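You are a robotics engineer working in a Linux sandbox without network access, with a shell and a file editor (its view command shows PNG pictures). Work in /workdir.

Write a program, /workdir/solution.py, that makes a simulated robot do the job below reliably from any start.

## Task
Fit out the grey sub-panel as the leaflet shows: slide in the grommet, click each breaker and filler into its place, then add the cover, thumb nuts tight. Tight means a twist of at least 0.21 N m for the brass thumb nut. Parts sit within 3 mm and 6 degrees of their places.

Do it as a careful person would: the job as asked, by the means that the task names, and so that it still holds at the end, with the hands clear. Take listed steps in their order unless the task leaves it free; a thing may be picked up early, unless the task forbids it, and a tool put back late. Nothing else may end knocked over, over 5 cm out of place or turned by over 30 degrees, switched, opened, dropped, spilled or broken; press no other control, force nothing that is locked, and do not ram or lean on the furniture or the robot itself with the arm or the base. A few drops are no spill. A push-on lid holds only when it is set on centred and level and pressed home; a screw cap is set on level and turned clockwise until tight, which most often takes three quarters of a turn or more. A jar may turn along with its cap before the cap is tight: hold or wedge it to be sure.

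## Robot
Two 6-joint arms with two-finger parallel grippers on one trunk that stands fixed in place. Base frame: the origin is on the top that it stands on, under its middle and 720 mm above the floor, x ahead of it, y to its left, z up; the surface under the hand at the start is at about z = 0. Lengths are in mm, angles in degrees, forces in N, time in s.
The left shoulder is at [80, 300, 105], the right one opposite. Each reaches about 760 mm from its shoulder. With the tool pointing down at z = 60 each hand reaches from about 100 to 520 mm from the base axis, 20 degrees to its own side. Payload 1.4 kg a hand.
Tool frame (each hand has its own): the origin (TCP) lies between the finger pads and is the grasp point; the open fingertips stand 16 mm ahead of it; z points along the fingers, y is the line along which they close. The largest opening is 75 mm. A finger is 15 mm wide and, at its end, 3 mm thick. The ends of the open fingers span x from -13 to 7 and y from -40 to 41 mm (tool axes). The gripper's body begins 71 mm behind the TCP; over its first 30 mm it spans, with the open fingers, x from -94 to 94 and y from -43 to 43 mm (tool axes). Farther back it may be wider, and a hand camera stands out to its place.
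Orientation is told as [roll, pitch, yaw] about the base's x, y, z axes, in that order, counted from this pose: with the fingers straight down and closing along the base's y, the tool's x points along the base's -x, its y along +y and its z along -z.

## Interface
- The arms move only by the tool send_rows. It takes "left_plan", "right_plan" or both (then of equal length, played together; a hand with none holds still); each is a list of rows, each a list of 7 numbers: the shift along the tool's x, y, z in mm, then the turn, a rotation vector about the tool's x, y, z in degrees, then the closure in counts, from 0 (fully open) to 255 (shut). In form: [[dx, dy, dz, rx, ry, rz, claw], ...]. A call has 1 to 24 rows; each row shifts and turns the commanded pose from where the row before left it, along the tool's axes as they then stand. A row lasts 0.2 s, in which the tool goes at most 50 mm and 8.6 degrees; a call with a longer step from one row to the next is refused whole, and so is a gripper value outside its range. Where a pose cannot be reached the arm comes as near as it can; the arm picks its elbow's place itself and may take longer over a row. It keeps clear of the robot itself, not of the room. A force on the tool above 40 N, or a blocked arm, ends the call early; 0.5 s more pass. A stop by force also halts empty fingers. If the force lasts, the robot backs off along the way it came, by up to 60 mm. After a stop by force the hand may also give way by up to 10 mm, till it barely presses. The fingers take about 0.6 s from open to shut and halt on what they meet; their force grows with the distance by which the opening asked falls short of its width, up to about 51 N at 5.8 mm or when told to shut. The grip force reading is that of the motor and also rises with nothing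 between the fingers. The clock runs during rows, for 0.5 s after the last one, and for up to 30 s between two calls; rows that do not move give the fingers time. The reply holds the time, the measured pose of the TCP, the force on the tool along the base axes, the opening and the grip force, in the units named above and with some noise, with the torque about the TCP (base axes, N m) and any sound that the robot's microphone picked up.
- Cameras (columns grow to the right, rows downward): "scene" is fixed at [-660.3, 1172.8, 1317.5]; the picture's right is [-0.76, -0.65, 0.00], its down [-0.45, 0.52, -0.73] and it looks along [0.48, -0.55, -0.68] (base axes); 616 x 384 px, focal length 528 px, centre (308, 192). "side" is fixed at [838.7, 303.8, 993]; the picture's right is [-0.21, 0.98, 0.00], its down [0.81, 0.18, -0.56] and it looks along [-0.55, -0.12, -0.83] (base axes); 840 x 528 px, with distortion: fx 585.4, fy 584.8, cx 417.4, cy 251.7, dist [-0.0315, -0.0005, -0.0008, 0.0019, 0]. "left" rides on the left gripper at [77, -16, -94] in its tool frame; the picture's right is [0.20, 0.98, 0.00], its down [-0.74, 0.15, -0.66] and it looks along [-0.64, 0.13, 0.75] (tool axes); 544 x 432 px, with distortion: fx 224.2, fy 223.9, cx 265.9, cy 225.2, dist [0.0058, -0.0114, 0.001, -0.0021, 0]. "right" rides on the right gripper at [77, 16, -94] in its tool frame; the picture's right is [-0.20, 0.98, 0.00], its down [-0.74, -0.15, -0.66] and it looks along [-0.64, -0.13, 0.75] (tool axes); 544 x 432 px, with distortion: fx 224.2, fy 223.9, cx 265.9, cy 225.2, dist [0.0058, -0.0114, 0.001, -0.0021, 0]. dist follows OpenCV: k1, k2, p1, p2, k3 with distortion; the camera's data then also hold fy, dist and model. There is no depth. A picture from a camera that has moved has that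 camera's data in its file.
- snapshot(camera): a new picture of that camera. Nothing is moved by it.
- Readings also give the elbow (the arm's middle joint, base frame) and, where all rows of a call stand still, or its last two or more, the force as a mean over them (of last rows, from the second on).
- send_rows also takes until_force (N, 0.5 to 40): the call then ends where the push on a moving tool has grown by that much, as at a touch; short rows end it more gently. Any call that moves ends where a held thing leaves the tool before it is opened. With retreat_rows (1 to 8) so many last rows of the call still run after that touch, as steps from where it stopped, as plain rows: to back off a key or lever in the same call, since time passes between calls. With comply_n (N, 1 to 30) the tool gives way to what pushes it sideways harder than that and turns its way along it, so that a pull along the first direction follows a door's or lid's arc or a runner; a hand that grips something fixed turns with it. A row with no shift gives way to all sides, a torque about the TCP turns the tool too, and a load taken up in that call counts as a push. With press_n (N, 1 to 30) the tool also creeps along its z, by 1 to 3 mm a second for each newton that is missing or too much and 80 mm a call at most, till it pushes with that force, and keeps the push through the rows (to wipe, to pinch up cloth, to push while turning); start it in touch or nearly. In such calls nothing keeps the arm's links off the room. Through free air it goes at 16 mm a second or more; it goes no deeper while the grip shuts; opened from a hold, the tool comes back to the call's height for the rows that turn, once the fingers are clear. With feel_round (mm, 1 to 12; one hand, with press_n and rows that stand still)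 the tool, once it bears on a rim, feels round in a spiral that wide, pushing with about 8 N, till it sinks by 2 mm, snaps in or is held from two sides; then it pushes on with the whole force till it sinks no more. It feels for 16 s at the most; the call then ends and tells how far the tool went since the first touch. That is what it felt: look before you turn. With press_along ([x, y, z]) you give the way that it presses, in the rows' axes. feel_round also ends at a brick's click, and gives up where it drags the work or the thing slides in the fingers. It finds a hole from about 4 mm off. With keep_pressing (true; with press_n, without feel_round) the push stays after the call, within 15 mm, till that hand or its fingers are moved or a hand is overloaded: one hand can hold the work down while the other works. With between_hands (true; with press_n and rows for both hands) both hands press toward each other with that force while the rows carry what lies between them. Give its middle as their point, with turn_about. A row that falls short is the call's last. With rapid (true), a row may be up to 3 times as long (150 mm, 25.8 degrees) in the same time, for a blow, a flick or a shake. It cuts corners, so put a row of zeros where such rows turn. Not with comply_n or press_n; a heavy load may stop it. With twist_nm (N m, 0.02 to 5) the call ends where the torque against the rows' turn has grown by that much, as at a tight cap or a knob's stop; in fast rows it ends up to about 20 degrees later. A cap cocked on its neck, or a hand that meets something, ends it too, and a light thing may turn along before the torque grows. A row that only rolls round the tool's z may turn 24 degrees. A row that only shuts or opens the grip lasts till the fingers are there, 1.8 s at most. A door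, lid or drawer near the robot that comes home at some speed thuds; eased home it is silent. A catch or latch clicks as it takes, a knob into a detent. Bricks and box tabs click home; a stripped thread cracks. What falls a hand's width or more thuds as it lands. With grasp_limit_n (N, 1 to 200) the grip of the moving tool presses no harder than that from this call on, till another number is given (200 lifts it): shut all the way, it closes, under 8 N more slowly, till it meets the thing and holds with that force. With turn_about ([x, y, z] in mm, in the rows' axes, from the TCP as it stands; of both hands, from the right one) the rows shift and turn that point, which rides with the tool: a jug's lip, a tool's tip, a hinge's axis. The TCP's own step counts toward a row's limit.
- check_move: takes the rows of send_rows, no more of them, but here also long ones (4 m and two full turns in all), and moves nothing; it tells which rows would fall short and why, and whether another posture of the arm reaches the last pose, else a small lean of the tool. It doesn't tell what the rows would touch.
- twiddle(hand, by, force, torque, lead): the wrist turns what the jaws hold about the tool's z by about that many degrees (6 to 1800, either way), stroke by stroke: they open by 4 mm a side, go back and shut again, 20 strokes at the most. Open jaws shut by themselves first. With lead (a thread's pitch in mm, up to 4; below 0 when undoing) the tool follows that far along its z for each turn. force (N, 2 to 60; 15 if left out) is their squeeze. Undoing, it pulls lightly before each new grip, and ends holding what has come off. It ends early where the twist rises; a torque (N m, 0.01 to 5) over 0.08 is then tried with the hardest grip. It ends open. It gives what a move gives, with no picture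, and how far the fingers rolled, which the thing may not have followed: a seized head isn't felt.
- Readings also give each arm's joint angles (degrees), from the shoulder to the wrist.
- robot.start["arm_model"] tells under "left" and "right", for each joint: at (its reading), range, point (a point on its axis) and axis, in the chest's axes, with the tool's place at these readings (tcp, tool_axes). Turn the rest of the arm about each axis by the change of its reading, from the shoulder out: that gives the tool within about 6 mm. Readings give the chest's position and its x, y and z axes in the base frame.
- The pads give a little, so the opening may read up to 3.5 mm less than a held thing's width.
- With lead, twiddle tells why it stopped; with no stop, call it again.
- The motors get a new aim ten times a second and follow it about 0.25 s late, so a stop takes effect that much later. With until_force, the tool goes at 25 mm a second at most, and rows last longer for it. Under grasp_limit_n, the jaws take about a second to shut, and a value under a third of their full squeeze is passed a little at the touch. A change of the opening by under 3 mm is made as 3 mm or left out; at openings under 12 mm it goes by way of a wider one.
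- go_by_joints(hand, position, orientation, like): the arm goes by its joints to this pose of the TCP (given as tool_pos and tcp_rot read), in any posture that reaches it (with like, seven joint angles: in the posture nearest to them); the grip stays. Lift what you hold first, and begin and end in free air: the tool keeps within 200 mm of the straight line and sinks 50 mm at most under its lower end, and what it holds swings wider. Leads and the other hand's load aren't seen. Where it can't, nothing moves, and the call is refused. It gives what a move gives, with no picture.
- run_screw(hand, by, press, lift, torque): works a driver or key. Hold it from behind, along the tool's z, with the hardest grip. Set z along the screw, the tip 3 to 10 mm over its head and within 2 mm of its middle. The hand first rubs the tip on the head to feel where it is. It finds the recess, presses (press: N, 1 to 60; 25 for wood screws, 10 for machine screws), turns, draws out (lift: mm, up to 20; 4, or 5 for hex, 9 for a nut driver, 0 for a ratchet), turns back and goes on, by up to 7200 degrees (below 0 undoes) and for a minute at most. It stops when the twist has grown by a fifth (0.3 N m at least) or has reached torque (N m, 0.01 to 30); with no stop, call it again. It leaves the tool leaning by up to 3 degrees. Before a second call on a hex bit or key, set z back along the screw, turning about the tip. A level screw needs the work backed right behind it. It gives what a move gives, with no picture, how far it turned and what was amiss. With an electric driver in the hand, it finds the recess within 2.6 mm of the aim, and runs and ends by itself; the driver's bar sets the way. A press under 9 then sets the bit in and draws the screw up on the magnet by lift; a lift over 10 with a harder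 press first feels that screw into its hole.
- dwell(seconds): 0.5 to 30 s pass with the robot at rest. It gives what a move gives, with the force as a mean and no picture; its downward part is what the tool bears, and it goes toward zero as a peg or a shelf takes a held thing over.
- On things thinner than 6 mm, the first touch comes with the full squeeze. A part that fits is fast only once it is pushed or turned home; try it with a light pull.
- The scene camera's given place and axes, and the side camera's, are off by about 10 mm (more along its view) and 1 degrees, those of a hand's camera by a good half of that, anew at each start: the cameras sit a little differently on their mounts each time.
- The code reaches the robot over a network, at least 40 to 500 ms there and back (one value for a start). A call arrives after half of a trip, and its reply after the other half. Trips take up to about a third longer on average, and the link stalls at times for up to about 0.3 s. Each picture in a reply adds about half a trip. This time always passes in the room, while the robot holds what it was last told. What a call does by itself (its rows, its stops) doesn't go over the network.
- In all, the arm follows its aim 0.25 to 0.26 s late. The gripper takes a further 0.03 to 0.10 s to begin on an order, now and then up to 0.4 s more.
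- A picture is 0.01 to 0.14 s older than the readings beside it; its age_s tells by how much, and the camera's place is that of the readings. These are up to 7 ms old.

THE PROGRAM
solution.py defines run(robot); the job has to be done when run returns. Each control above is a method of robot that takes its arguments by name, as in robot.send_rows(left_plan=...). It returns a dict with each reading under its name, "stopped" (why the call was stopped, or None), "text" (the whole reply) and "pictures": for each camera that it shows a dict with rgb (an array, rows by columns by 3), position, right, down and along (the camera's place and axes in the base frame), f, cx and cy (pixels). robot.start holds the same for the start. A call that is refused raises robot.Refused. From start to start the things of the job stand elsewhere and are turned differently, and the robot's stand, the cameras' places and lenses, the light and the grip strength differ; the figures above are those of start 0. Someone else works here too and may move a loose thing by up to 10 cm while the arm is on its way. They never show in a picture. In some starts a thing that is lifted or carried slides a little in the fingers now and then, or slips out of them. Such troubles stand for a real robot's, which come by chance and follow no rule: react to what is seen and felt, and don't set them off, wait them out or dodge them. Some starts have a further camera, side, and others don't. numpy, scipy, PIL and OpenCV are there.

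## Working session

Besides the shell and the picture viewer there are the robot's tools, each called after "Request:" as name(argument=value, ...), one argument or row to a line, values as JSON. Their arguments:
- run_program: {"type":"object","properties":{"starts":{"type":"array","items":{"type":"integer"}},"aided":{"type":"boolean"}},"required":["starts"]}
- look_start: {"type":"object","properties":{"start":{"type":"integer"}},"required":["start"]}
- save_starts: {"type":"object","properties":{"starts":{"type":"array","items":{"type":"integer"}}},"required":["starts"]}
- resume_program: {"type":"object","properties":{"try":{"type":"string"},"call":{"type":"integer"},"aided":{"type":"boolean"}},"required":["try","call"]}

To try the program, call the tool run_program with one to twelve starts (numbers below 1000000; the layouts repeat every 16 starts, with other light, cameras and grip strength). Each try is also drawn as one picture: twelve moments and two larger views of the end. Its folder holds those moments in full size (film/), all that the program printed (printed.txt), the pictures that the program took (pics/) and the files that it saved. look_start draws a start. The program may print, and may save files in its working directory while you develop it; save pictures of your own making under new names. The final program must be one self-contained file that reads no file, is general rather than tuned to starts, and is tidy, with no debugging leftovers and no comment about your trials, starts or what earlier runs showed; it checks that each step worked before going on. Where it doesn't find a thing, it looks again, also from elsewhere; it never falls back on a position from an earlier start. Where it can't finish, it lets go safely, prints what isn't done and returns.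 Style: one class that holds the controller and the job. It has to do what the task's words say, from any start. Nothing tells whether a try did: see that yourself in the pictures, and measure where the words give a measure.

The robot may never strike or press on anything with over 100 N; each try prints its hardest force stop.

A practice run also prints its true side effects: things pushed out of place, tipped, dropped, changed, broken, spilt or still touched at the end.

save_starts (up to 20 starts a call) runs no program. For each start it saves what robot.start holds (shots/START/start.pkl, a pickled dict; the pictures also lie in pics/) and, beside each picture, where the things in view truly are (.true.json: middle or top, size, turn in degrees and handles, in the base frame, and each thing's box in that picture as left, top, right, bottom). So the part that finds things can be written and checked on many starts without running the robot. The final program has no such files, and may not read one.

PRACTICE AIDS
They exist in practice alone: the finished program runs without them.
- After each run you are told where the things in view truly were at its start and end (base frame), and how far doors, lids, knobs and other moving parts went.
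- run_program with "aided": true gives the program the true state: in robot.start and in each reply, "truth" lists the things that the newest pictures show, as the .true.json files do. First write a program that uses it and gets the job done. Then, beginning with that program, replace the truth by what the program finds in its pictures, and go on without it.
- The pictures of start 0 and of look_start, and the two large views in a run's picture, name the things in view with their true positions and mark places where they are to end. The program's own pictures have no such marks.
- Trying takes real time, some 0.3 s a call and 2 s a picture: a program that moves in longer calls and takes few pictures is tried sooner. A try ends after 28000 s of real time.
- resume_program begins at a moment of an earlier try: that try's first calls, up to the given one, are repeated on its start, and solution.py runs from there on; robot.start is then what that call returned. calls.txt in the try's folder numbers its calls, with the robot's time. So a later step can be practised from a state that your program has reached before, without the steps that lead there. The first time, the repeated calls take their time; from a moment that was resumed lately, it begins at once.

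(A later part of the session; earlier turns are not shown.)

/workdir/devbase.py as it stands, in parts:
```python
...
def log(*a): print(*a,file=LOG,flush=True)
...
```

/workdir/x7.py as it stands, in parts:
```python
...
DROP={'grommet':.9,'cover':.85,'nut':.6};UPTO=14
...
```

Request:
run_program(
  starts=[128,129,130,131,132,133,134,135,138,140],
  aided=true,
)

```text
start 128: the program ran to its end; ended at 2547 s after 1200 calls; force stops 0; side effects: none; picture: runs/032_start128/film.png
truly, at the start (base frame, mm): black cable grommet middle [161.0, 609.0, 17.0], turned 90.0 degrees; grey panel cover middle [289.0, 421.0, 13.0], turned 7.0 degrees; green double breaker middle [449.0, 169.0, 25.0], turned -121.0 degrees; yellow single breaker middle [396.0, -35.0, 12.0], turned 110.0 degrees; blue single breaker middle [514.0, -158.0, 12.0], turned 167.0 degrees; yellow single breaker middle [127.0, -11.0, 12.0], turned 150.0 degrees; white blank filler middle [133.0, -126.0, 12.0], turned 40.0 degrees; blue single breaker middle [400.0, -186.0, 12.0], turned 41.0 degrees; white blank filler middle [286.0, -271.0, 12.0], turned -174.0 degrees; yellow single breaker middle [276.0, -114.0, 12.0], turned 156.0 degrees; blue single breaker middle [115.0, 126.0, 12.0], turned 104.0 degrees; red double breaker middle [234.0, -368.0, 25.0], turned 114.0 degrees; brass thumb nut middle [536.0, 489.0, 9.0], turned -58.0 degrees; brass thumb nut middle [509.0, 405.0, 9.0], turned -110.0 degrees; leaflet middle [609.0, 141.0, 133.0], turned -91.0 degrees
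truly, at the end (base frame, mm): black cable grommet middle [188.0, 140.0, 39.0], turned -90.0 degrees; grey panel cover middle [294.0, 141.0, 69.0], turned -90.0 degrees; green double breaker middle [340.0, 191.0, 45.0], turned 90.0 degrees; yellow single breaker middle [339.0, 153.0, 45.0], turned 90.0 degrees; blue single breaker middle [340.0, 127.0, 45.0], turned 90.0 degrees; yellow single breaker middle [250.0, 153.0, 45.0], turned -90.0 degrees; white blank filler middle [340.0, 77.0, 42.0], turned -90.0 degrees; blue single breaker middle [250.0, 128.0, 45.0], turned -90.0 degrees; white blank filler middle [250.0, 178.0, 41.0], turned -90.0 degrees; yellow single breaker middle [339.0, 102.0, 45.0], turned -90.0 degrees; blue single breaker middle [250.0, 203.0, 45.0], turned -90.0 degrees; red double breaker middle [250.0, 89.0, 45.0], turned -90.0 degrees; brass thumb nut middle [295.0, 37.0, 68.0], turned 172.0 degrees; brass thumb nut middle [295.0, 243.0, 68.0], turned 114.0 degrees; handle dome middle [245.0, -805.0, 16.0], turned -90.0 degrees
86 the grommet has slipped out of the fingers; 263 the yellow is not where it was; 889 the cover has slipped out of the fingers; 959 the nut has slipped out of the fingers; done 14 calls 1200 cpu 214 MB 431

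start 129: the program ran to its end; ended at 2707 s after 1291 calls; force stops 1, the hardest at 42 N; side effects: none; picture: runs/032_start129/film.png
truly, at the start (base frame, mm): black cable grommet middle [187.0, -5.0, 17.0], turned 16.0 degrees; grey panel cover middle [364.0, 133.0, 13.0], turned 0.0 degrees; green double breaker middle [109.0, -474.0, 25.0], turned -87.0 degrees; yellow single breaker middle [180.0, -615.0, 12.0], turned -44.0 degrees; blue single breaker middle [530.0, -519.0, 12.0], turned -75.0 degrees; yellow single breaker middle [463.0, -88.0, 12.0], turned -42.0 degrees; white blank filler middle [389.0, -442.0, 12.0], turned 29.0 degrees; blue single breaker middle [288.0, -458.0, 12.0], turned 59.0 degrees; white blank filler middle [457.0, -632.0, 12.0], turned -178.0 degrees; yellow single breaker middle [186.0, -356.0, 12.0], turned 137.0 degrees; blue single breaker middle [386.0, -352.0, 12.0], turned -81.0 degrees; red double breaker middle [480.0, -357.0, 25.0], turned 85.0 degrees; brass thumb nut middle [369.0, -17.0, 9.0], turned 24.0 degrees; brass thumb nut middle [189.0, 302.0, 9.0], turned -76.0 degrees
truly, at the end (base frame, mm): black cable grommet middle [188.0, -160.0, 39.0], turned -90.0 degrees; grey panel cover middle [295.0, -159.0, 69.0], turned 90.0 degrees; green double breaker middle [340.0, -109.0, 45.0], turned -90.0 degrees; yellow single breaker middle [340.0, -197.0, 45.0], turned 90.0 degrees; blue single breaker middle [250.0, -173.0, 45.0], turned -90.0 degrees; yellow single breaker middle [250.0, -147.0, 45.0], turned -90.0 degrees; white blank filler middle [340.0, -223.0, 41.0], turned 90.0 degrees; blue single breaker middle [340.0, -172.0, 45.0], turned -90.0 degrees; white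 blank filler middle [250.0, -121.0, 42.0], turned -90.0 degrees; yellow single breaker middle [340.0, -147.0, 45.0], turned 90.0 degrees; blue single breaker middle [250.0, -95.0, 45.0], turned -90.0 degrees; red double breaker middle [250.0, -211.0, 45.0], turned 90.0 degrees; brass thumb nut middle [295.0, -57.0, 68.0], turned 178.0 degrees; brass thumb nut middle [295.0, -263.0, 68.0], turned -49.0 degrees
89 the grommet has slipped out of the fingers; 297 the fingers do not get to the yellow; 930 the cover has slipped out of the fingers; 996 the nut has slipped out of the fingers; 1166 the nut has slipped out of the fingers; done 14 calls 1291 cpu 260 MB 682

start 130: the program ran to its end; ended at 1853 s after 1063 calls; force stops 0; side effects: none; picture: runs/032_start130/film.png
truly, at the start (base frame, mm): grey panel cover middle [134.0, 620.0, 13.0], turned 146.0 degrees; green double breaker middle [229.0, 152.0, 25.0], turned 119.0 degrees; yellow single breaker middle [431.0, 102.0, 12.0], turned -65.0 degrees; blue single breaker middle [374.0, 201.0, 31.0], turned 91.0 degrees; yellow single breaker middle [76.0, -84.0, 12.0], turned -23.0 degrees; white blank filler middle [216.0, 56.0, 12.0], turned -43.0 degrees; blue single breaker middle [341.0, 83.0, 12.0], turned 80.0 degrees; white blank filler middle [212.0, -45.0, 12.0], turned -93.0 degrees; yellow single breaker middle [297.0, -57.0, 12.0], turned -154.0 degrees; blue single breaker middle [419.0, -21.0, 12.0], turned 111.0 degrees; red double breaker middle [-3.0, 150.0, 25.0], turned 131.0 degrees; brass thumb nut middle [333.0, 799.0, 9.0], turned -54.0 degrees; brass thumb nut middle [259.0, 855.0, 9.0], turned 177.0 degrees; leaflet middle [604.0, 241.0, 133.0],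 turned -89.0 degrees; handle dome middle [330.0, -605.0, 16.0], turned -90.0 degrees
truly, at the end (base frame, mm): black cable grommet middle [188.0, 341.0, 39.0], turned 90.0 degrees; grey panel cover middle [295.0, 339.0, 69.0], turned 90.0 degrees; green double breaker middle [340.0, 391.0, 45.0], turned 90.0 degrees; yellow single breaker middle [340.0, 303.0, 45.0], turned -90.0 degrees; blue single breaker middle [340.0, 328.0, 45.0], turned 90.0 degrees; yellow single breaker middle [250.0, 353.0, 45.0], turned -90.0 degrees; white blank filler middle [340.0, 277.0, 42.0], turned 90.0 degrees; blue single breaker middle [250.0, 403.0, 45.0], turned 90.0 degrees; white blank filler middle [250.0, 378.0, 41.0], turned 90.0 degrees; yellow single breaker middle [340.0, 353.0, 45.0], turned -90.0 degrees; blue single breaker middle [250.0, 328.0, 45.0], turned -90.0 degrees; red double breaker middle [250.0, 289.0, 45.0], turned -90.0 degrees; brass thumb nut middle [295.0, 443.0, 68.0], turned -77.0 degrees; brass thumb nut middle [295.0, 237.0, 68.0], turned -14.0 degrees; handle dome middle [245.0, -605.0, 16.0], turned -90.0 degrees; handle dome middle [330.0, -605.0, 16.0], turned -90.0 degrees
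111 the grommet has slipped out of the fingers; 784 the cover has slipped out of the fingers; done 14 calls 1063 cpu 191 MB 434

start 131: the program ran to its end; ended at 1874 s after 999 calls; force stops 0; side effects: none; picture: runs/032_start131/film.png
truly, at the start (base frame, mm): black cable grommet middle [71.0, 500.0, 17.0], turned -76.0 degrees; grey panel cover middle [351.0, 455.0, 13.0], turned -11.0 degrees; green double breaker middle [247.0, -83.0, 25.0], turned 15.0 degrees; yellow single breaker middle [289.0, -191.0, 12.0], turned 12.0 degrees; blue single breaker middle [187.0, -307.0, 12.0], turned -158.0 degrees; yellow single breaker middle [451.0, -290.0, 12.0], turned 143.0 degrees; white blank filler middle [465.0, 98.0, 12.0], turned -106.0 degrees; blue single breaker middle [298.0, -313.0, 12.0], turned -170.0 degrees; white blank filler middle [385.0, -149.0, 12.0], turned 147.0 degrees; yellow single breaker middle [436.0, 12.0, 12.0], turned -88.0 degrees; blue single breaker middle [135.0, -168.0, 12.0], turned 21.0 degrees; red double breaker middle [124.0, -59.0, 25.0], turned 56.0 degrees; brass thumb nut middle [331.0, 655.0, 9.0], turned 93.0 degrees; brass thumb nut middle [153.0, 611.0, 9.0], turned -64.0 degrees; leaflet middle [619.0, 126.0, 133.0], turned -91.0 degrees
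truly, at the end (base frame, mm): black cable grommet middle [188.0, 140.0, 39.0], turned -90.0 degrees; grey panel cover middle [294.0, 141.0, 69.0], turned -90.0 degrees; green double breaker middle [340.0, 191.0, 45.0], turned 90.0 degrees; yellow single breaker middle [339.0, 153.0, 45.0], turned -90.0 degrees; blue single breaker middle [250.0, 204.0, 45.0], turned -89.0 degrees; yellow single breaker middle [250.0, 153.0, 45.0], turned -90.0 degrees; white blank filler middle [340.0, 77.0, 41.0], turned 91.0 degrees; blue single breaker middle [250.0, 128.0, 45.0], turned -90.0 degrees; white blank filler middle [250.0, 178.0, 41.0], turned -90.0 degrees; yellow single breaker middle [340.0, 102.0, 45.0], turned -90.0 degrees; blue single breaker middle [339.0, 128.0, 45.0], turned -90.0 degrees; red double breaker middle [250.0, 89.0, 45.0], turned -90.0 degrees; brass thumb nut middle [295.0, 37.0, 68.0], turned -39.0 degrees; brass thumb nut middle [295.0, 243.0, 68.0], turned 30.0 degrees; handle dome middle [245.0, -805.0, 16.0], turned -90.0 degrees
80 the grommet has slipped out of the fingers; 741 the cover has slipped out of the fingers; done 14 calls 999 cpu 150 MB 437

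start 132: the program ran to its end; ended at 573 s after 282 calls; force stops 0; side effects: none; picture: runs/032_start132/film.png
truly, at the start (base frame, mm): black cable grommet middle [354.0, 372.0, 17.0], turned 34.0 degrees; grey panel cover middle [293.0, 220.0, 13.0], turned -3.0 degrees; green double breaker middle [210.0, -388.0, 25.0], turned -124.0 degrees; yellow single breaker middle [414.0, -462.0, 12.0], turned -137.0 degrees; blue single breaker middle [307.0, -393.0, 12.0], turned 59.0 degrees; yellow single breaker middle [453.0, -179.0, 12.0], turned -66.0 degrees; white blank filler middle [436.0, -71.0, 12.0], turned -150.0 degrees; blue single breaker middle [159.0, -288.0, 12.0], turned -100.0 degrees; white blank filler middle [316.0, -519.0, 12.0], turned 14.0 degrees; yellow single breaker middle [115.0, -2.0, 12.0], turned 162.0 degrees; blue single breaker middle [328.0, -283.0, 12.0], turned -162.0 degrees; red double breaker middle [412.0, -297.0, 25.0], turned 5.0 degrees; brass thumb nut middle [459.0, 157.0, 9.0], turned -11.0 degrees; brass thumb nut middle [425.0, 397.0, 9.0], turned 140.0 degrees; leaflet middle [604.0, -85.0, 133.0], turned -90.0 degrees
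truly, at the end (base frame, mm): black cable grommet middle [212.0, 45.0, 11.0], turned 180.0 degrees; grey panel cover middle [255.0, 368.0, 13.0], turned 21.0 degrees; green double breaker middle [210.0, -388.0, 25.0], turned -124.0 degrees; yellow single breaker middle [414.0, -462.0, 12.0], turned -137.0 degrees; blue single breaker middle [307.0, -393.0, 12.0], turned 59.0 degrees; yellow single breaker middle [453.0, -179.0, 12.0], turned -66.0 degrees; white blank filler middle [436.0, -71.0, 12.0], turned -150.0 degrees; blue single breaker middle [159.0, -288.0, 12.0], turned -100.0 degrees; white blank filler middle [316.0, -519.0, 12.0], turned 14.0 degrees; yellow single breaker middle [256.0, 178.0, 12.0], turned -93.0 degrees; blue single breaker middle [328.0, -283.0, 12.0], turned -162.0 degrees; red double breaker middle [412.0, -297.0, 25.0], turned 5.0 degrees; brass thumb nut middle [459.0, 157.0, 9.0], turned -11.0 degrees; brass thumb nut middle [425.0, 397.0, 9.0], turned 140.0 degrees; leaflet middle [604.0, -85.0, 133.0], turned -90.0 degrees
72 the grommet has slipped out of the fingers; 281 no way is found to bring a grommet to its place; 282 no way is found to bring a grommet to its place; 282 no way is found to bring a grommet to its place; 282 no way is found to bring a grommet to its place; 282 no way is found to bring a grommet to its place; 282 no way is found to bring a grommet to its place; 282 no way is found to bring a grommet to its place; 282 no way is found to bring a grommet to its place; FAILED done 0 calls 282 cpu 140 MB 491

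start 133: the program ran to its end; ended at 2054 s after 1133 calls; force stops 0; side effects: none; picture: runs/032_start133/film.png
truly, at the start (base frame, mm): black cable grommet middle [299.0, 269.0, 17.0], turned -88.0 degrees; grey panel cover middle [327.0, 62.0, 13.0], turned 2.0 degrees; green double breaker middle [337.0, -738.0, 25.0], turned 72.0 degrees; yellow single breaker middle [388.0, -548.0, 12.0], turned -89.0 degrees; blue single breaker middle [42.0, -512.0, 12.0], turned -136.0 degrees; yellow single breaker middle [218.0, -535.0, 12.0], turned -130.0 degrees; white blank filler middle [393.0, -432.0, 12.0], turned 103.0 degrees; blue single breaker middle [200.0, -768.0, 12.0], turned 130.0 degrees; white blank filler middle [194.0, -631.0, 12.0], turned -95.0 degrees; yellow single breaker middle [327.0, -645.0, 12.0], turned 150.0 degrees; blue single breaker middle [168.0, -404.0, 12.0], turned 5.0 degrees; red double breaker middle [517.0, -550.0, 25.0], turned -38.0 degrees; brass thumb nut middle [104.0, -76.0, 9.0], turned -25.0 degrees; brass thumb nut middle [463.0, 238.0, 9.0], turned -66.0 degrees; leaflet middle [620.0, -271.0, 133.0], turned -89.0 degrees
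truly, at the end (base frame, mm): black cable grommet middle [188.0, -260.0, 39.0], turned -90.0 degrees; grey panel cover middle [295.0, -260.0, 69.0], turned -90.0 degrees; green double breaker middle [340.0, -209.0, 45.0], turned -90.0 degrees; yellow single breaker middle [250.0, -247.0, 45.0], turned -90.0 degrees; blue single breaker middle [250.0, -272.0, 45.0], turned 90.0 degrees; yellow single breaker middle [340.0, -247.0, 45.0], turned -90.0 degrees; white blank filler middle [250.0, -222.0, 42.0], turned -90.0 degrees; blue single breaker middle [340.0, -272.0, 45.0], turned -90.0 degrees; white blank filler middle [340.0, -324.0, 42.0], turned 90.0 degrees; yellow single breaker middle [340.0, -298.0, 45.0], turned 90.0 degrees; blue single breaker middle [250.0, -196.0, 45.0], turned -90.0 degrees; red double breaker middle [250.0, -311.0, 45.0], turned 90.0 degrees; brass thumb nut middle [295.0, -157.0, 68.0], turned -153.0 degrees; brass thumb nut middle [295.0, -363.0, 68.0], turned -65.0 degrees
112 the grommet has slipped out of the fingers; 465 the fingers do not get to the blue; 789 the cover has slipped out of the fingers; 987 the nut has slipped out of the fingers; done 14 calls 1133 cpu 205 MB 432

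start 134: the program ran to its end; ended at 2873 s after 2168 calls; force stops 0; side effects: sp cover is still touched; picture: runs/032_start134/film.png
truly, at the start (base frame, mm): black cable grommet middle [246.0, 546.0, 17.0], turned -123.0 degrees; grey panel cover middle [394.0, 383.0, 13.0], turned 4.0 degrees; green double breaker middle [436.0, -53.0, 25.0], turned 104.0 degrees; yellow single breaker middle [346.0, -282.0, 12.0], turned 11.0 degrees; blue single breaker middle [81.0, -152.0, 12.0], turned 2.0 degrees; yellow single breaker middle [372.0, -172.0, 12.0], turned 56.0 degrees; white blank filler middle [244.0, -212.0, 12.0], turned -126.0 degrees; blue single breaker middle [430.0, -388.0, 12.0], turned 167.0 degrees; white blank filler middle [230.0, -406.0, 12.0], turned -79.0 degrees; yellow single breaker middle [460.0, 42.0, 12.0], turned -173.0 degrees; blue single breaker middle [110.0, -8.0, 12.0], turned 47.0 degrees; red double breaker middle [496.0, -227.0, 25.0], turned -50.0 degrees; brass thumb nut middle [440.0, 548.0, 9.0], turned 73.0 degrees; brass thumb nut middle [456.0, 201.0, 9.0], turned -32.0 degrees; leaflet middle [619.0, 40.0, 133.0], turned -90.0 degrees
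truly, at the end (base frame, mm): grey panel cover middle [161.0, 65.0, 61.0], turned -103.0 degrees; green double breaker middle [340.0, 91.0, 45.0], turned 90.0 degrees; yellow single breaker middle [340.0, 53.0, 45.0], turned 90.0 degrees; blue single breaker middle [250.0, 27.0, 45.0], turned 90.0 degrees; yellow single breaker middle [340.0, 3.0, 45.0], turned -90.0 degrees; white blank filler middle [340.0, -22.0, 42.0], turned -90.0 degrees; blue single breaker middle [340.0, 28.0, 45.0], turned -90.0 degrees; white blank filler middle [250.0, 79.0, 41.0], turned -90.0 degrees; yellow single breaker middle [250.0, 53.0, 45.0], turned 90.0 degrees; blue single breaker middle [250.0, 104.0, 45.0], turned 90.0 degrees; red double breaker middle [250.0, -11.0, 45.0], turned -90.0 degrees; brass thumb nut middle [440.0, 548.0, 9.0], turned 73.0 degrees; brass thumb nut middle [461.0, 193.0, 9.0], turned -16.0 degrees; leaflet middle [619.0, 40.0, 133.0], turned -90.0 degrees
91 the grommet has slipped out of the fingers; 244 the right hand has met something; 259 the right hand has met something; 299 the fingers do not get to the green; 678 the yellow has slipped out of the fingers; 690 the left hand has met something; 1245 no way is found to bring a blue to its place; 1384 no way is found to bring a blue to its place; 1481 the right arm is held up; 1640 no way is found to bring a blue to its place; 1807 no way is found to bring a blue to its place; 2139 the cover has slipped out of the fingers; 2165 matmul: Input operand 1 has a mismatch in its core dimension 0, with gufunc signature (n?,k),(k,m?)->(n?,m?) (size 0 is different from 4); 2167 matmul: Input operand 1 has a mismatch in its core dimension 0, with gufunc signature (n?,k),(k,m?)->(n?,m?) (size 0 is different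 from 4); 2168 matmul: Input operand 1 has a mismatch in its core dimension 0, with gufunc signature (n?,k),(k,m?)->(n?,m?) (size 0 is different from 4); FAILED done 11 calls 2168 cpu 303 MB 547

start 135: the program ran to its end; ended at 2875 s after 1645 calls; force stops 0; side effects: none; picture: runs/032_start135/film.png
truly, at the start (base frame, mm): black cable grommet middle [127.0, 450.0, 17.0], turned -139.0 degrees; grey panel cover middle [355.0, 440.0, 13.0], turned -5.0 degrees; green double breaker middle [432.0, -201.0, 25.0], turned 170.0 degrees; yellow single breaker middle [16.0, -118.0, 12.0], turned -34.0 degrees; blue single breaker middle [107.0, 118.0, 12.0], turned 25.0 degrees; yellow single breaker middle [108.0, -70.0, 12.0], turned 9.0 degrees; white blank filler middle [265.0, -84.0, 12.0], turned -1.0 degrees; blue single breaker middle [161.0, -313.0, 12.0], turned 2.0 degrees; white blank filler middle [398.0, -315.0, 12.0], turned 5.0 degrees; yellow single breaker middle [232.0, -188.0, 12.0], turned 28.0 degrees; blue single breaker middle [437.0, 104.0, 12.0], turned 98.0 degrees; red double breaker middle [437.0, -29.0, 25.0], turned -150.0 degrees; brass thumb nut middle [277.0, 636.0, 9.0], turned -167.0 degrees; brass thumb nut middle [341.0, 731.0, 9.0], turned -138.0 degrees; leaflet middle [609.0, 172.0, 133.0], turned -92.0 degrees
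truly, at the end (base frame, mm): black cable grommet middle [189.0, 140.0, 39.0], turned 90.0 degrees; grey panel cover middle [294.0, 140.0, 69.0], turned 90.0 degrees; green double breaker middle [340.0, 191.0, 45.0], turned 90.0 degrees; yellow single breaker middle [250.0, 154.0, 46.0], turned -90.0 degrees; blue single breaker middle [340.0, 128.0, 45.0], turned -90.0 degrees; yellow single breaker middle [339.0, 153.0, 45.0], turned 90.0 degrees; white blank filler middle [340.0, 77.0, 42.0], turned -90.0 degrees; blue single breaker middle [250.0, 128.0, 45.0], turned -90.0 degrees; white blank filler middle [250.0, 179.0, 42.0], turned -90.0 degrees; yellow single breaker middle [340.0, 103.0, 45.0], turned -90.0 degrees; blue single breaker middle [250.0, 204.0, 45.0], turned -90.0 degrees; red double breaker middle [250.0, 89.0, 46.0], turned -90.0 degrees; brass thumb nut middle [295.0, 243.0, 68.0], turned 46.0 degrees; brass thumb nut middle [267.0, -189.0, 14.0], turned 55.0 degrees; handle dome middle [245.0, -805.0, 16.0], turned -90.0 degrees
84 the grommet has slipped out of the fingers; 167 no grommet is found; 250 no grommet is found; 335 no grommet is found; 416 no grommet is found; 695 the blue has slipped out of the fingers; 730 the blue is not where it was; 1266 the cover has slipped out of the fingers; 1443 the nut has slipped out of the fingers; FAILED done 13 calls 1645 cpu 405 MB 675

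start 138: the program ran to its end; ended at 1801 s after 1007 calls; force stops 0; side effects: none; picture: runs/032_start138/film.png
truly, at the start (base frame, mm): black cable grommet middle [111.0, 674.0, 17.0], turned -161.0 degrees; grey panel cover middle [317.0, 635.0, 13.0], turned 167.0 degrees; green double breaker middle [360.0, 105.0, 25.0], turned 168.0 degrees; yellow single breaker middle [353.0, -38.0, 12.0], turned 11.0 degrees; blue single breaker middle [516.0, 51.0, 12.0], turned -166.0 degrees; yellow single breaker middle [271.0, 127.0, 12.0], turned -105.0 degrees; white blank filler middle [456.0, 222.0, 12.0], turned -44.0 degrees; blue single breaker middle [155.0, -17.0, 12.0], turned -30.0 degrees; white blank filler middle [287.0, -131.0, 12.0], turned 5.0 degrees; yellow single breaker middle [468.0, -47.0, 12.0], turned -123.0 degrees; blue single breaker middle [462.0, 355.0, 12.0], turned -157.0 degrees; red double breaker middle [108.0, 144.0, 25.0], turned -127.0 degrees; brass thumb nut middle [270.0, 821.0, 9.0], turned -59.0 degrees; brass thumb nut middle [99.0, 556.0, 9.0], turned 116.0 degrees; leaflet middle [619.0, 340.0, 133.0], turned -90.0 degrees; handle dome middle [330.0, -605.0, 16.0], turned -90.0 degrees
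truly, at the end (base frame, mm): black cable grommet middle [188.0, 340.0, 39.0], turned 90.0 degrees; grey panel cover middle [295.0, 340.0, 69.0], turned -90.0 degrees; green double breaker middle [339.0, 391.0, 45.0], turned 90.0 degrees; yellow single breaker middle [250.0, 353.0, 45.0], turned 90.0 degrees; blue single breaker middle [340.0, 328.0, 45.0], turned 90.0 degrees; yellow single breaker middle [339.0, 353.0, 45.0], turned -90.0 degrees; white blank filler middle [250.0, 378.0, 41.0], turned 90.0 degrees; blue single breaker middle [250.0, 404.0, 45.0], turned -90.0 degrees; white blank filler middle [340.0, 277.0, 42.0], turned 90.0 degrees; yellow single breaker middle [339.0, 302.0, 45.0], turned -90.0 degrees; blue single breaker middle [250.0, 327.0, 45.0], turned -90.0 degrees; red double breaker middle [250.0, 289.0, 45.0], turned -90.0 degrees; brass thumb nut middle [156.0, 541.0, 9.0], turned 56.0 degrees; brass thumb nut middle [295.0, 443.0, 68.0], turned 23.0 degrees; handle dome middle [245.0, -605.0, 16.0], turned -90.0 degrees; handle dome middle [330.0, -605.0, 16.0], turned -90.0 degrees
71 the grommet has slipped out of the fingers; 772 the cover has slipped out of the fingers; 956 the nut has slipped out of the fingers; 1006 no way is found to bring a nut to its place; 1007 no way is found to bring a nut to its place; 1007 no way is found to bring a nut to its place; 1007 no way is found to bring a nut to its place; 1007 no way is found to bring a nut to its place; 1007 no way is found to bring a nut to its place; 1007 no way is found to bring a nut to its place; 1007 no way is found to bring a nut to its place; 1007 no way is found to bring a nut to its place; 1007 no way is found to bring a nut to its place; 1007 no way is found to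 bring a nut to its place; 1007 no way is found to bring a nut to its place; FAILED done 13 calls 1007 cpu 227 MB 444

start 140: the program ran to its end; ended at 2891 s after 1465 calls; force stops 1, the hardest at 40 N; side effects: none; picture: runs/032_start140/film.png
truly, at the start (base frame, mm): black cable grommet middle [305.0, 291.0, 17.0], turned -27.0 degrees; grey panel cover middle [314.0, 120.0, 13.0], turned 6.0 degrees; green double breaker middle [508.0, -537.0, 25.0], turned -59.0 degrees; yellow single breaker middle [171.0, -493.0, 12.0], turned -23.0 degrees; blue single breaker middle [298.0, -481.0, 12.0], turned 175.0 degrees; yellow single breaker middle [128.0, -117.0, 12.0], turned 128.0 degrees; white blank filler middle [254.0, -376.0, 12.0], turned -81.0 degrees; blue single breaker middle [139.0, -623.0, 12.0], turned -24.0 degrees; white blank filler middle [296.0, -569.0, 12.0], turned -178.0 degrees; yellow single breaker middle [149.0, -210.0, 12.0], turned 81.0 degrees; blue single breaker middle [461.0, -303.0, 12.0], turned 20.0 degrees; red double breaker middle [421.0, -437.0, 25.0], turned -144.0 degrees; brass thumb nut middle [294.0, 376.0, 9.0], turned -40.0 degrees; brass thumb nut middle [487.0, 341.0, 9.0], turned -35.0 degrees; leaflet middle [619.0, -160.0, 133.0], turned -90.0 degrees
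truly, at the end (base frame, mm): black cable grommet middle [189.0, -160.0, 39.0], turned -90.0 degrees; grey panel cover middle [295.0, -159.0, 69.0], turned 90.0 degrees; green double breaker middle [340.0, -110.0, 46.0], turned -90.0 degrees; yellow single breaker middle [340.0, -148.0, 45.0], turned -90.0 degrees; blue single breaker middle [340.0, -173.0, 45.0], turned 90.0 degrees; yellow single breaker middle [340.0, -198.0, 45.0], turned 90.0 degrees; white blank filler middle [340.0, -223.0, 41.0], turned -89.0 degrees; blue single breaker middle [251.0, -172.0, 45.0], turned 90.0 degrees; white blank filler middle [250.0, -121.0, 41.0], turned -90.0 degrees; yellow single breaker middle [250.0, -147.0, 45.0], turned -90.0 degrees; blue single breaker middle [250.0, -96.0, 45.0], turned -91.0 degrees; red double breaker middle [250.0, -211.0, 45.0], turned 90.0 degrees; brass thumb nut middle [295.0, -57.0, 68.0], turned 130.0 degrees; brass thumb nut middle [295.0, -263.0, 68.0], turned 130.0 degrees
74 the grommet has slipped out of the fingers; 650 no way is found to bring a yellow to its place; 654 no way is found to bring a yellow to its place; 658 no way is found to bring a yellow to its place; 662 no way is found to bring a yellow to its place; 667 no way is found to bring a yellow to its place; 887 the cover has slipped out of the fingers; done 14 calls 1465 cpu 201 MB 486
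```

```bash
cd /workdir; cat > ev.sh <<'E'
grep "ERR\|TAKE\|SHOVE\|STRAY\|DROP\|leant on\|entered\|Error" runs/$1/log.txt | sed 's/\[[0-9, ]*\] truth/ truth/; s/  */ /g; s/\. / /g; s/\.\]/]/g' | cut -c1-${4:-170} | sed -n "${2:-1},${3:-999}p"
E
echo == 135; tail -25 runs/032_start135/log.txt | cut -c1-200; echo == 138; bash ev.sh 032_start138 | grep -A8 "DROP nut"; echo == 132;  bash ev.sh 032_start132 | uniq | head -30
```

```text
== 135
  #1635 r 14  t2855 F[0.9, -0.1, 0.7] M[-0.01, 0.0, -0.02] w74.6 
  #1636 l 3  t2857 F[-0.8, 0.3, 0.0] M[0.0, -0.02, -0.01] w0.0 
  #1637 l 24  t2862 F[-0.8, -0.1, -0.2] M[0.01, 0.01, 0.01] w0.0 
  #1638 l 9  t2865 F[0.5, 0.7, 0.0] M[0.02, 0.02, 0.01] w0.0 
  #1639 look l nut267:0.71/0.2
  #1640 l 2  t2866 F[0.3, 0.4, 0.1] M[0.02, -0.01, 0.02] w0.0 
     miss [-1.1 -0.7  1.3 -0.1 -0.2 -0.3]
  #1641 l 5 {'until_force': 15} t2868 F[-0.6, 0.9, 1.2] M[0.0, 0.01, -0.01] w0.0 
     miss [ 1.3  0.1 -0.5  0.1  0.   0.3]
  #1642 l 2  t2869 F[-1.1, 0.0, 0.3] M[0.0, 0.0, 0.02] w0.0 
     miss [ 1.3 -1.1  1.7 -0.3 -0.2 -0.1]
  #1643 l 2  t2870 F[-0.2, 0.3, 0.9] M[-0.01, -0.02, 0.01] w0.0 
     miss [ 0.2 -0.5 -0.6 -0.  -0.  -0.2]
  #1644 l 7 {'until_force': 15} t2873 F[-1.6, 2.1, 0.0] M[0.0, 0.02, 0.04] w0.0 
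     miss [-3.2  2.1 -1.4  0.2  0.2 -0. ]
  #1645 l 7  t2875 F[1.6, -3.1, 1.0] M[0.0, -0.01, -0.01] w0.0 
     miss [ 3.2 -1.2 -5.6  0.3  0.  -0. ]
Traceback (most recent call last):
  File "solution.py", line 2221, in run
    for place in PLACES[J.done:UPTO]: J.fill(place)
                                      ~~~~~~^^^^^^^
  File "solution.py", line 2065, in fill
    raise trouble or RuntimeError(f"the {place.kind} does not get to its place")
RuntimeError: the nut does not get to its place

== 138
DROP nut [-47 18 119]
ERR the nut has slipped out of the fingers 
STRAY? nut [253 355 162] truth [((209.0, 383.0, 68.0), 180), ((295.0, 443.0, 68.0), 0)]
 STRAY= [213 380 67] tilt 175 colour 15.7 edges 3.8 showing 8.8 gap -1.2 [213 379 76 179 -5 90]
 STRAY= [213 379 68] tilt 176 colour 25.6 edges 6.1 showing 14.5 gap 0.4 [213 379 77 176 -0 176]
 entered [(217, True)]
TAKE nut217 left tilt 0 w 13 at [213 379 77 176 -0 176] -> [164 536 18 180 0 54] last False cost 31
ERR no way is found to bring a nut to its place 
ERR no way is found to bring a nut to its place 
== 132
TAKE grommet47 left tilt 10 w 14 at [379 362 0 0 0 123] -> [199 -64 22 0 0 -2] last True cost 11
DROP grommet [-55 118 87]
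ERR the grommet has slipped out of the fingers 
STRAY? grommet [255 54 129] truth [((264.0, 33.0, 21.0), 98)]
 STRAY= [278 26 21] tilt 115 colour 0.2 edges 3.4 showing 7.8 gap -0.1 [ 267 15 28 -140 56 -91]
 STRAY= [278 27 20] tilt 102 colour 1.0 edges 5.6 showing 13.6 gap -1.1 [ 268 14 23 -127 70 -73]
 entered [(62, True)]
SHOVE grommet62 right at [ 268 14 23 -127 70 -73] -> [ 270 89 23 -127 70 -73] room 3.5
STRAY? grommet [267 6 23] truth [((264.0, 35.0, 20.0), 95)]
 STRAY= [278 29 19] tilt 93 colour 1.0 edges 3.8 showing 8.5 gap -1.5 [ 268 15 20 -100 70 -45]
 STRAY= [277 29 19] tilt 96 colour 1.5 edges 6.5 showing 14.3 gap -0.9 [ 267 16 21 -106 70 -53]
 entered [(68, True)]
SHOVE grommet68 right at [ 267 16 21 -106 70 -53] -> [ 192 18 21 -106 70 -53] room 5.2
STRAY? grommet [201 22 21] truth [((212.0, 45.0, 11.0), 90)]
 STRAY= [226 40 15] tilt 83 colour 1.4 edges 3.2 showing 7.8 gap -1.2 [226 23 13 -70 68 16]
 STRAY= [226 40 14] tilt 82 colour 1.9 edges 4.7 showing 11.9 gap -2.4 [226 24 12 -68 68 17]
 entered [(79, True)]
TAKE cover24 left tilt 10 w 12 at [313 212 0 0 0 -94] -> [276 361 0 0 0 -71] last False cost 7
TAKE yellow31 right tilt 160 w 61 at [ 156 -14 12 90 0 -110] -> [161 173 12 90 0 -42] last False cost 8
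TAKE yellow81 right tilt 75 w 58 at [163 174 12 90 0 -42] -> [126 -47 12 90 0 -24] last False cost 8
TAKE yellow82 right tilt 75 w 58 at [126 -46 12 90 0 -24] -> [102 130 12 90 -0 62] last False cost 8
TAKE yellow83 left tilt 90 w 58 at [102 131 12 90 -0 62] -> [277 201 12 90 0 -5] last False cost 7
ERR no way is found to bring a grommet to its place 
 raise trouble or RuntimeError(f"the {place.kind} does not get to its place")
 raise RuntimeError(f"no way is found to bring a {place.kind} to its place")
RuntimeError: no way is found to bring a grommet to its place
```

```bash
cd /workdir; echo == 135; bash ev.sh 032_start135 1 999 130 | grep -A26 "DROP nut";  echo == 134; bash ev.sh 032_start134 1 999 130| sed -n 4,90p | awk '{k=$1" "$2} {print}' | cut -c1-125 | head -75
```

```text
== 135
DROP nut [ 32 -68 108]
ERR the nut has slipped out of the fingers 
STRAY? nut [327 64 149] truth [((295.0, 243.0, 68.0), 0), ((304.0, 52.0, 73.0), 90)]
 STRAY= [302 48 72] tilt 120 colour 11.9 edges 3.3 showing 8.8 gap -1.1 [305 55 77 130 -40 -50]
 STRAY= [304 45 71] tilt 96 colour 20.8 edges 6.3 showing 11.3 gap -0.9 [ 312 41 72 103 62 -104]
 entered [(260, True)]
TAKE nut260 right tilt 0 w 18 at [ 312 41 72 103 62 -104] -> [191 -62 13 90 0 166] last False cost 25
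SHOVE nut261 right at [190 -64 13 90 0 166] -> [235 -65 13 90 0 166] room 7.0
SHOVE nut261 right at [251 -81 13 90 -0 150] -> [ 262 -125 13 90 -0 150] room 6.7
SHOVE nut261 right at [ 251 -116 13 90 0 158] -> [ 208 -103 13 90 0 158] room 6.2
SHOVE nut261 right at [ 201 -101 13 90 -0 164] -> [180 -62 13 90 -0 164] room 6.5
SHOVE nut261 right at [ 150 -92 13 90 -0 -171] -> [ 189 -115 13 90 -0 -171] room 6.7
SHOVE nut262 right at [ 189 -106 13 90 0 -129] -> [ 233 -96 13 90 0 -129] room 6.5
SHOVE nut263 right at [224 -86 13 90 0 -83] -> [264 -65 13 90 0 -83] room 6.9
SHOVE nut266 left at [252 -57 13 90 0 -44] -> [219 -88 13 90 0 -44] room 7.2
SHOVE nut266 left at [222 -83 13 90 0 -46] -> [266 -73 13 90 0 -46] room 6.4
SHOVE nut267 left at [263 -86 13 90 0 -92] -> [ 230 -117 13 90 0 -92] room 7.2
SHOVE nut267 right at [ 231 -111 13 90 0 -101] -> [ 274 -124 13 90 0 -101] room 7.4
SHOVE nut267 right at [ 267 -127 13 90 0 -110] -> [ 244 -165 13 90 0 -110] room 6.8
SHOVE nut267 left at [ 238 -174 13 90 0 -117] -> [ 269 -207 13 90 0 -117] room 7.2
 raise trouble or RuntimeError(f"the {place.kind} does not get to its place")
RuntimeError: the nut does not get to its place
== 134
STRAY? grommet [404 18 150] truth [((396.0, -27.0, 73.0), 90)]
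 STRAY= [396 -20 73] tilt 88 colour 3.5 edges 2.4 showing 6.0 gap -0.5 [396 -3 72 88 -17 2]
 STRAY= [396 -19 73] tilt 91 colour 5.3 edges 3.8 showing 10.3 gap -0.0 [395 -3 74 91 -17 1]
 entered [(127, True)]
TAKE grommet127 right tilt 0 w 14 at [395 -3 74 91 -17 1] -> [ 128 -93 0 0 0 -137] last False cost 25
TAKE grommet128 right tilt 0 w 14 at [ 128 -90 0 0 0 -138] -> [187 42 22 0 0 1] last True cost 9
TAKE green115 right tilt 160 w 61 at [ 444 -74 25 90 0 -165] -> [ 177 -302 25 90 0 154] last False cost 31
TAKE green129 right tilt 160 w 61 at [ 176 -302 25 90 0 153] -> [ 149 -324 25 90 0 103] last False cost 33
TAKE green130 right tilt 48 w 58 at [ 149 -320 25 90 0 103] -> [192 293 0 0 0 166] last False cost 24
ERR the right hand has met something 
TAKE green130 right tilt 48 w 58 at [ 149 -320 25 90 -0 103] -> [214 257 0 0 0 126] last False cost 29
ERR the right hand has met something 
TAKE green130 right tilt 160 w 61 at [ 149 -320 25 90 -0 103] -> [ 245 -320 25 90 0 -130] last False cost 31
TAKE green139 left tilt 45 w 58 at [ 245 -320 25 90 0 -130] -> [199 264 0 0 0 2] last False cost 21
ERR the fingers do not get to the green 
TAKE green139 right tilt 105 w 58 at [ 245 -320 25 90 -0 -130] -> [ 180 -351 25 90 0 -178] last False cost 31
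TAKE green143 right tilt 120 w 58 at [ 180 -351 25 90 0 -178] -> [ 354 -376 25 90 0 -35] last False cost 44
TAKE green144 right tilt 42 w 58 at [ 352 -378 25 90 0 -35] -> [ 322 -374 0 0 0 -178] last False cost 24
TAKE green145 right tilt 16 w 58 at [ 323 -376 0 0 0 -178] -> [337 97 14 0 0 1] last True cost 12
TAKE yellow47 right tilt 90 w 58 at [ 360 -190 12 90 -0 147] -> [ 222 -333 12 90 0 -165] last False cost 30
TAKE yellow59 right tilt 180 w 61 at [ 321 -282 12 90 -0 102] -> [ 383 -238 12 90 0 -130] last False cost 29
TAKE yellow147 left tilt 45 w 58 at [ 381 -239 12 90 0 -130] -> [209 310 0 0 0 22] last False cost 21
TAKE yellow148 left tilt 0 w 58 at [211 309 0 0 0 23] -> [338 59 14 0 0 1] last True cost 8
TAKE blue101 right tilt 45 w 58 at [ 469 -387 12 90 0 -102] -> [ 420 -263 0 0 0 32] last False cost 26
TAKE blue149 right tilt 16 w 58 at [ 419 -262 0 0 0 32] -> [ 339 34 14 0 0 -179] last True cost 15
TAKE yellow146 right tilt 90 w 58 at [ 220 -332 12 90 0 -165] -> [ 424 -188 12 90 -0 -111] last False cost 31
TAKE yellow150 left tilt 45 w 58 at [ 424 -186 12 90 0 -111] -> [209 238 0 0 0 10] last False cost 20
TAKE yellow151 left tilt 0 w 58 at [212 235 0 0 0 11] -> [339 8 14 0 0 1] last True cost 9
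ERR the yellow has slipped out of the fingers 
TAKE yellow153 left tilt 180 w 61 at [423 247 12 90 0 44] -> [198 432 12 90 0 -9] last False cost 30
ERR the left hand has met something 
TAKE yellow165 left tilt 45 w 58 at [ 451 218 12 90 0 -137] -> [207 233 0 0 0 -12] last False cost 20
TAKE yellow167 left tilt 0 w 58 at [204 230 0 0 0 -11] -> [ 339 8 14 0 0 -179] last True cost 8
TAKE white14 right tilt 180 w 54 at [ 224 -228 12 90 -0 145] -> [ 367 -186 12 90 0 -99] last False cost 30
TAKE white168 right tilt 45 w 58 at [ 366 -186 12 90 0 -99] -> [ 163 -172 0 0 0 -132] last False cost 22
TAKE white169 left tilt 8 w 58 at [ 162 -172 0 0 0 -134] -> [ 340 -17 14 0 0 -179] last True cost 12
TAKE blue16 right tilt 90 w 58 at [ 89 -30 12 90 -0 139] -> [ 279 -242 12 90 0 -137] last False cost 31
TAKE blue170 left tilt 45 w 58 at [ 279 -244 12 90 0 -137] -> [209 242 0 0 0 1] last False cost 19
TAKE blue171 left tilt 0 w 58 at [210 241 0 0 0 2] -> [247 108 14 0 0 1] last True cost 7
TAKE white102 right tilt 45 w 58 at [ 244 -430 12 90 0 -168] -> [ 210 -163 0 0 0 -166] last False cost 22
TAKE white172 left tilt 8 w 58 at [ 210 -161 0 0 0 -166] -> [ 247 82 14 0 0 -179] last True cost 11
TAKE yellow3 left tilt 75 w 58 at [488 55 12 90 -0 -82] -> [ 189 -201 12 90 0 -170] last False cost 32
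TAKE yellow173 left tilt 45 w 58 at [ 190 -202 12 90 0 -170] -> [180 240 0 0 0 -7] last False cost 19
TAKE yellow174 left tilt 0 w 58 at [181 236 0 0 0 -6] -> [248 57 14 0 0 1] last True cost 8
ERR no way is found to bring a blue to its place 
ERR no way is found to bring a blue to its place 
TAKE blue15 right tilt 0 w 58 at [ 53 -154 12 90 -0 93] -> [ 204 -195 12 90 0 -154] last False cost 35
ERR the right arm is held up 
ERR no way is found to bring a blue to its place 
ERR no way is found to bring a blue to its place 
TAKE blue15 right tilt 0 w 36 at [ 53 -154 12 90 -0 93] -> [ 219 -229 12 90 0 -139] last False cost 36
TAKE blue175 right tilt 90 w 58 at [ 219 -231 12 90 0 -139] -> [ 241 -201 12 90 0 -109] last False cost 28
TAKE blue176 right tilt 45 w 58 at [ 240 -201 12 90 0 -108] -> [ 135 -153 0 0 0 -98] last False cost 19
TAKE blue177 right tilt 16 w 58 at [ 132 -155 0 0 0 -98] -> [248 31 14 0 0 1] last True cost 15
TAKE red107 right tilt 140 w 61 at [ 481 -194 25 90 0 41] -> [ 393 -157 25 90 0 -2] last False cost 28
TAKE red178 right tilt 42 w 58 at [ 397 -155 25 90 0 -2] -> [ 399 -174 0 0 0 -176] last False cost 19
TAKE red179 right tilt 8 w 58 at [ 400 -174 0 0 0 -176] -> [ 249 -7 14 0 0 -179] last True cost 10
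TAKE cover33 left tilt 0 w 12 at [384 390 0 0 0 96] -> [293 45 56 0 0 1] last True cost 9
DROP cover [-38 32 105]
ERR the cover has slipped out of the fingers 
STRAY? cover [254 74 149] truth [((161.0, 64.0, 61.0), 22), ((162.0, 64.0, 61.0), 22)]
 STRAY= [168 66 39] tilt 158 colour 1.2 edges 4.1 showing 7.9 gap -0.8 [ 163 66 51 -176 -22 -13]
 STRAY= [168 66 39] tilt 158 colour 1.3 edges 7.2 showing 14.2 gap -0.8 [ 163 66 51 -176 -22 -13]
 entered [(309, True)]
ERR matmul: Input operand 1 has a mismatch in its core dimension 0, with gufunc signature (n?,k),(k,m?)->(n?,m?) (size 0 is d
ValueError: matmul: Input operand 1 has a mismatch in its core dimension 0, with gufunc signature (n?,k),(k,m?)->(n?,m?) (siz
ERR matmul: Input operand 1 has a mismatch in its core dimension 0, with gufunc signature (n?,k),(k,m?)->(n?,m?) (size 0 is d
ValueError: matmul: Input operand 1 has a mismatch in its core dimension 0, with gufunc signature (n?,k),(k,m?)->(n?,m?) (siz
ERR matmul: Input operand 1 has a mismatch in its core dimension 0, with gufunc signature (n?,k),(k,m?)->(n?,m?) (size 0 is d
ValueError: matmul: Input operand 1 has a mismatch in its core dimension 0, with gufunc signature (n?,k),(k,m?)->(n?,m?) (siz
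ValueError: matmul: Input operand 1 has a mismatch in its core dimension 0, with gufunc signature (n?,k),(k,m?)->(n?,m?) (siz
 if s.robot.errors>MAXERR[0]: raise KeyError('too many')
KeyError: 'too many'
```

```bash
cd /workdir; grep -n "CK\|ERR\|TAKE\|SHOVE" runs/032_start140/log.txt | grep -B3 -A16 "CK 64[0-9]" | cut -d: -f2- | cut -c1-150 | head -30; awk '/^CK 646/{f=1} f' runs/032_start140/log.txt | head -8 | cut -c1-330; echo; awk '/ERR no way/{exit} {a[NR]=$0} END{for(i=NR-6;i<=NR;i++)print a[i]}' runs/032_start134/log.txt | cut -c1-330;  grep "CK\|ERR" runs/032_start134/log.txt | grep -B1 "no way"
```

```text
TAKE white76 right tilt 45 w 58 at [ 253. -564.   12.   90.    0.  157.] -> [ 272. -426.    0.    0.    0.  128.] last False cost 25
CK 615 advance 7 white missing [] t1180 cpu 83
TAKE white77 right tilt 16 w 58 at [ 273. -426.    0.    0.    0.  128.] -> [ 246. -126.   14.    0.    0.  179.] last True cost 15
CK 644 advance 8 yellow missing [] t1235 cpu 84
ERR no way is found to bring a yellow to its place 
CK 650 tidy t1235 cpu 88
CK 650 advance 8 yellow missing [] t1235 cpu 88
ERR no way is found to bring a yellow to its place 
CK 654 tidy t1235 cpu 90
CK 654 advance 8 yellow missing [] t1235 cpu 90
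ERR no way is found to bring a yellow to its place 
CK 658 tidy t1235 cpu 93
CK 658 advance 8 yellow missing [] t1235 cpu 93
ERR no way is found to bring a yellow to its place 
CK 662 tidy t1235 cpu 95
CK 662 advance 8 yellow missing [] t1235 cpu 95
ERR no way is found to bring a yellow to its place 
CK 667 tidy t1235 cpu 99
CK 667 advance 8 yellow missing [] t1235 cpu 99
SHOVE yellow11 right at [ 139. -242.   12.   90.   -0.  170.] -> [ 140. -167.   12.   90.   -0.  170.] room 3.0

  #1240 check right hand would fall short: row 14, 15, 16 (row 14: the arm would meet the robot's body; short by 50.0 mm and 5.0 degrees; no clear posture reaches t
  #1241 check right hand would fall short: row 15, 16 (row 15: the arm would meet the robot's body; short by 26.0 mm and 0.0 degrees; no clear posture reaches the l
  #1242 check right hand would fall short: row 15, 16 (row 15: the arm would meet the robot's body; short by 48.0 mm and 0.0 degrees; no clear posture reaches the l
  #1243 check right hand would fall short: row 15, 16 (row 15: the arm would meet the robot's body; short by 43.0 mm and 0.0 degrees; no clear posture reaches the l
  #1244 check right hand would fall short: row 14, 15, 16 (row 14: the arm would meet the robot's body; short by 41.0 mm and 11.0 degrees; no clear posture reaches 
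  #1245 check right hand would fall short: row 14, 15, 16 (row 14: the arm would meet the robot's body; short by 49.0 mm and 5.0 degrees; no clear posture reaches t

CK 1088 advance 9 blue missing [] t1941 cpu 142
ERR no way is found to bring a blue to its place 
--
CK 1246 advance 9 blue missing [] t2028 cpu 155
ERR no way is found to bring a blue to its place 
--
CK 1482 advance 9 blue missing [] t2175 cpu 175
ERR no way is found to bring a blue to its place 
--
CK 1640 advance 9 blue missing [] t2175 cpu 188
ERR no way is found to bring a blue to its place 
```

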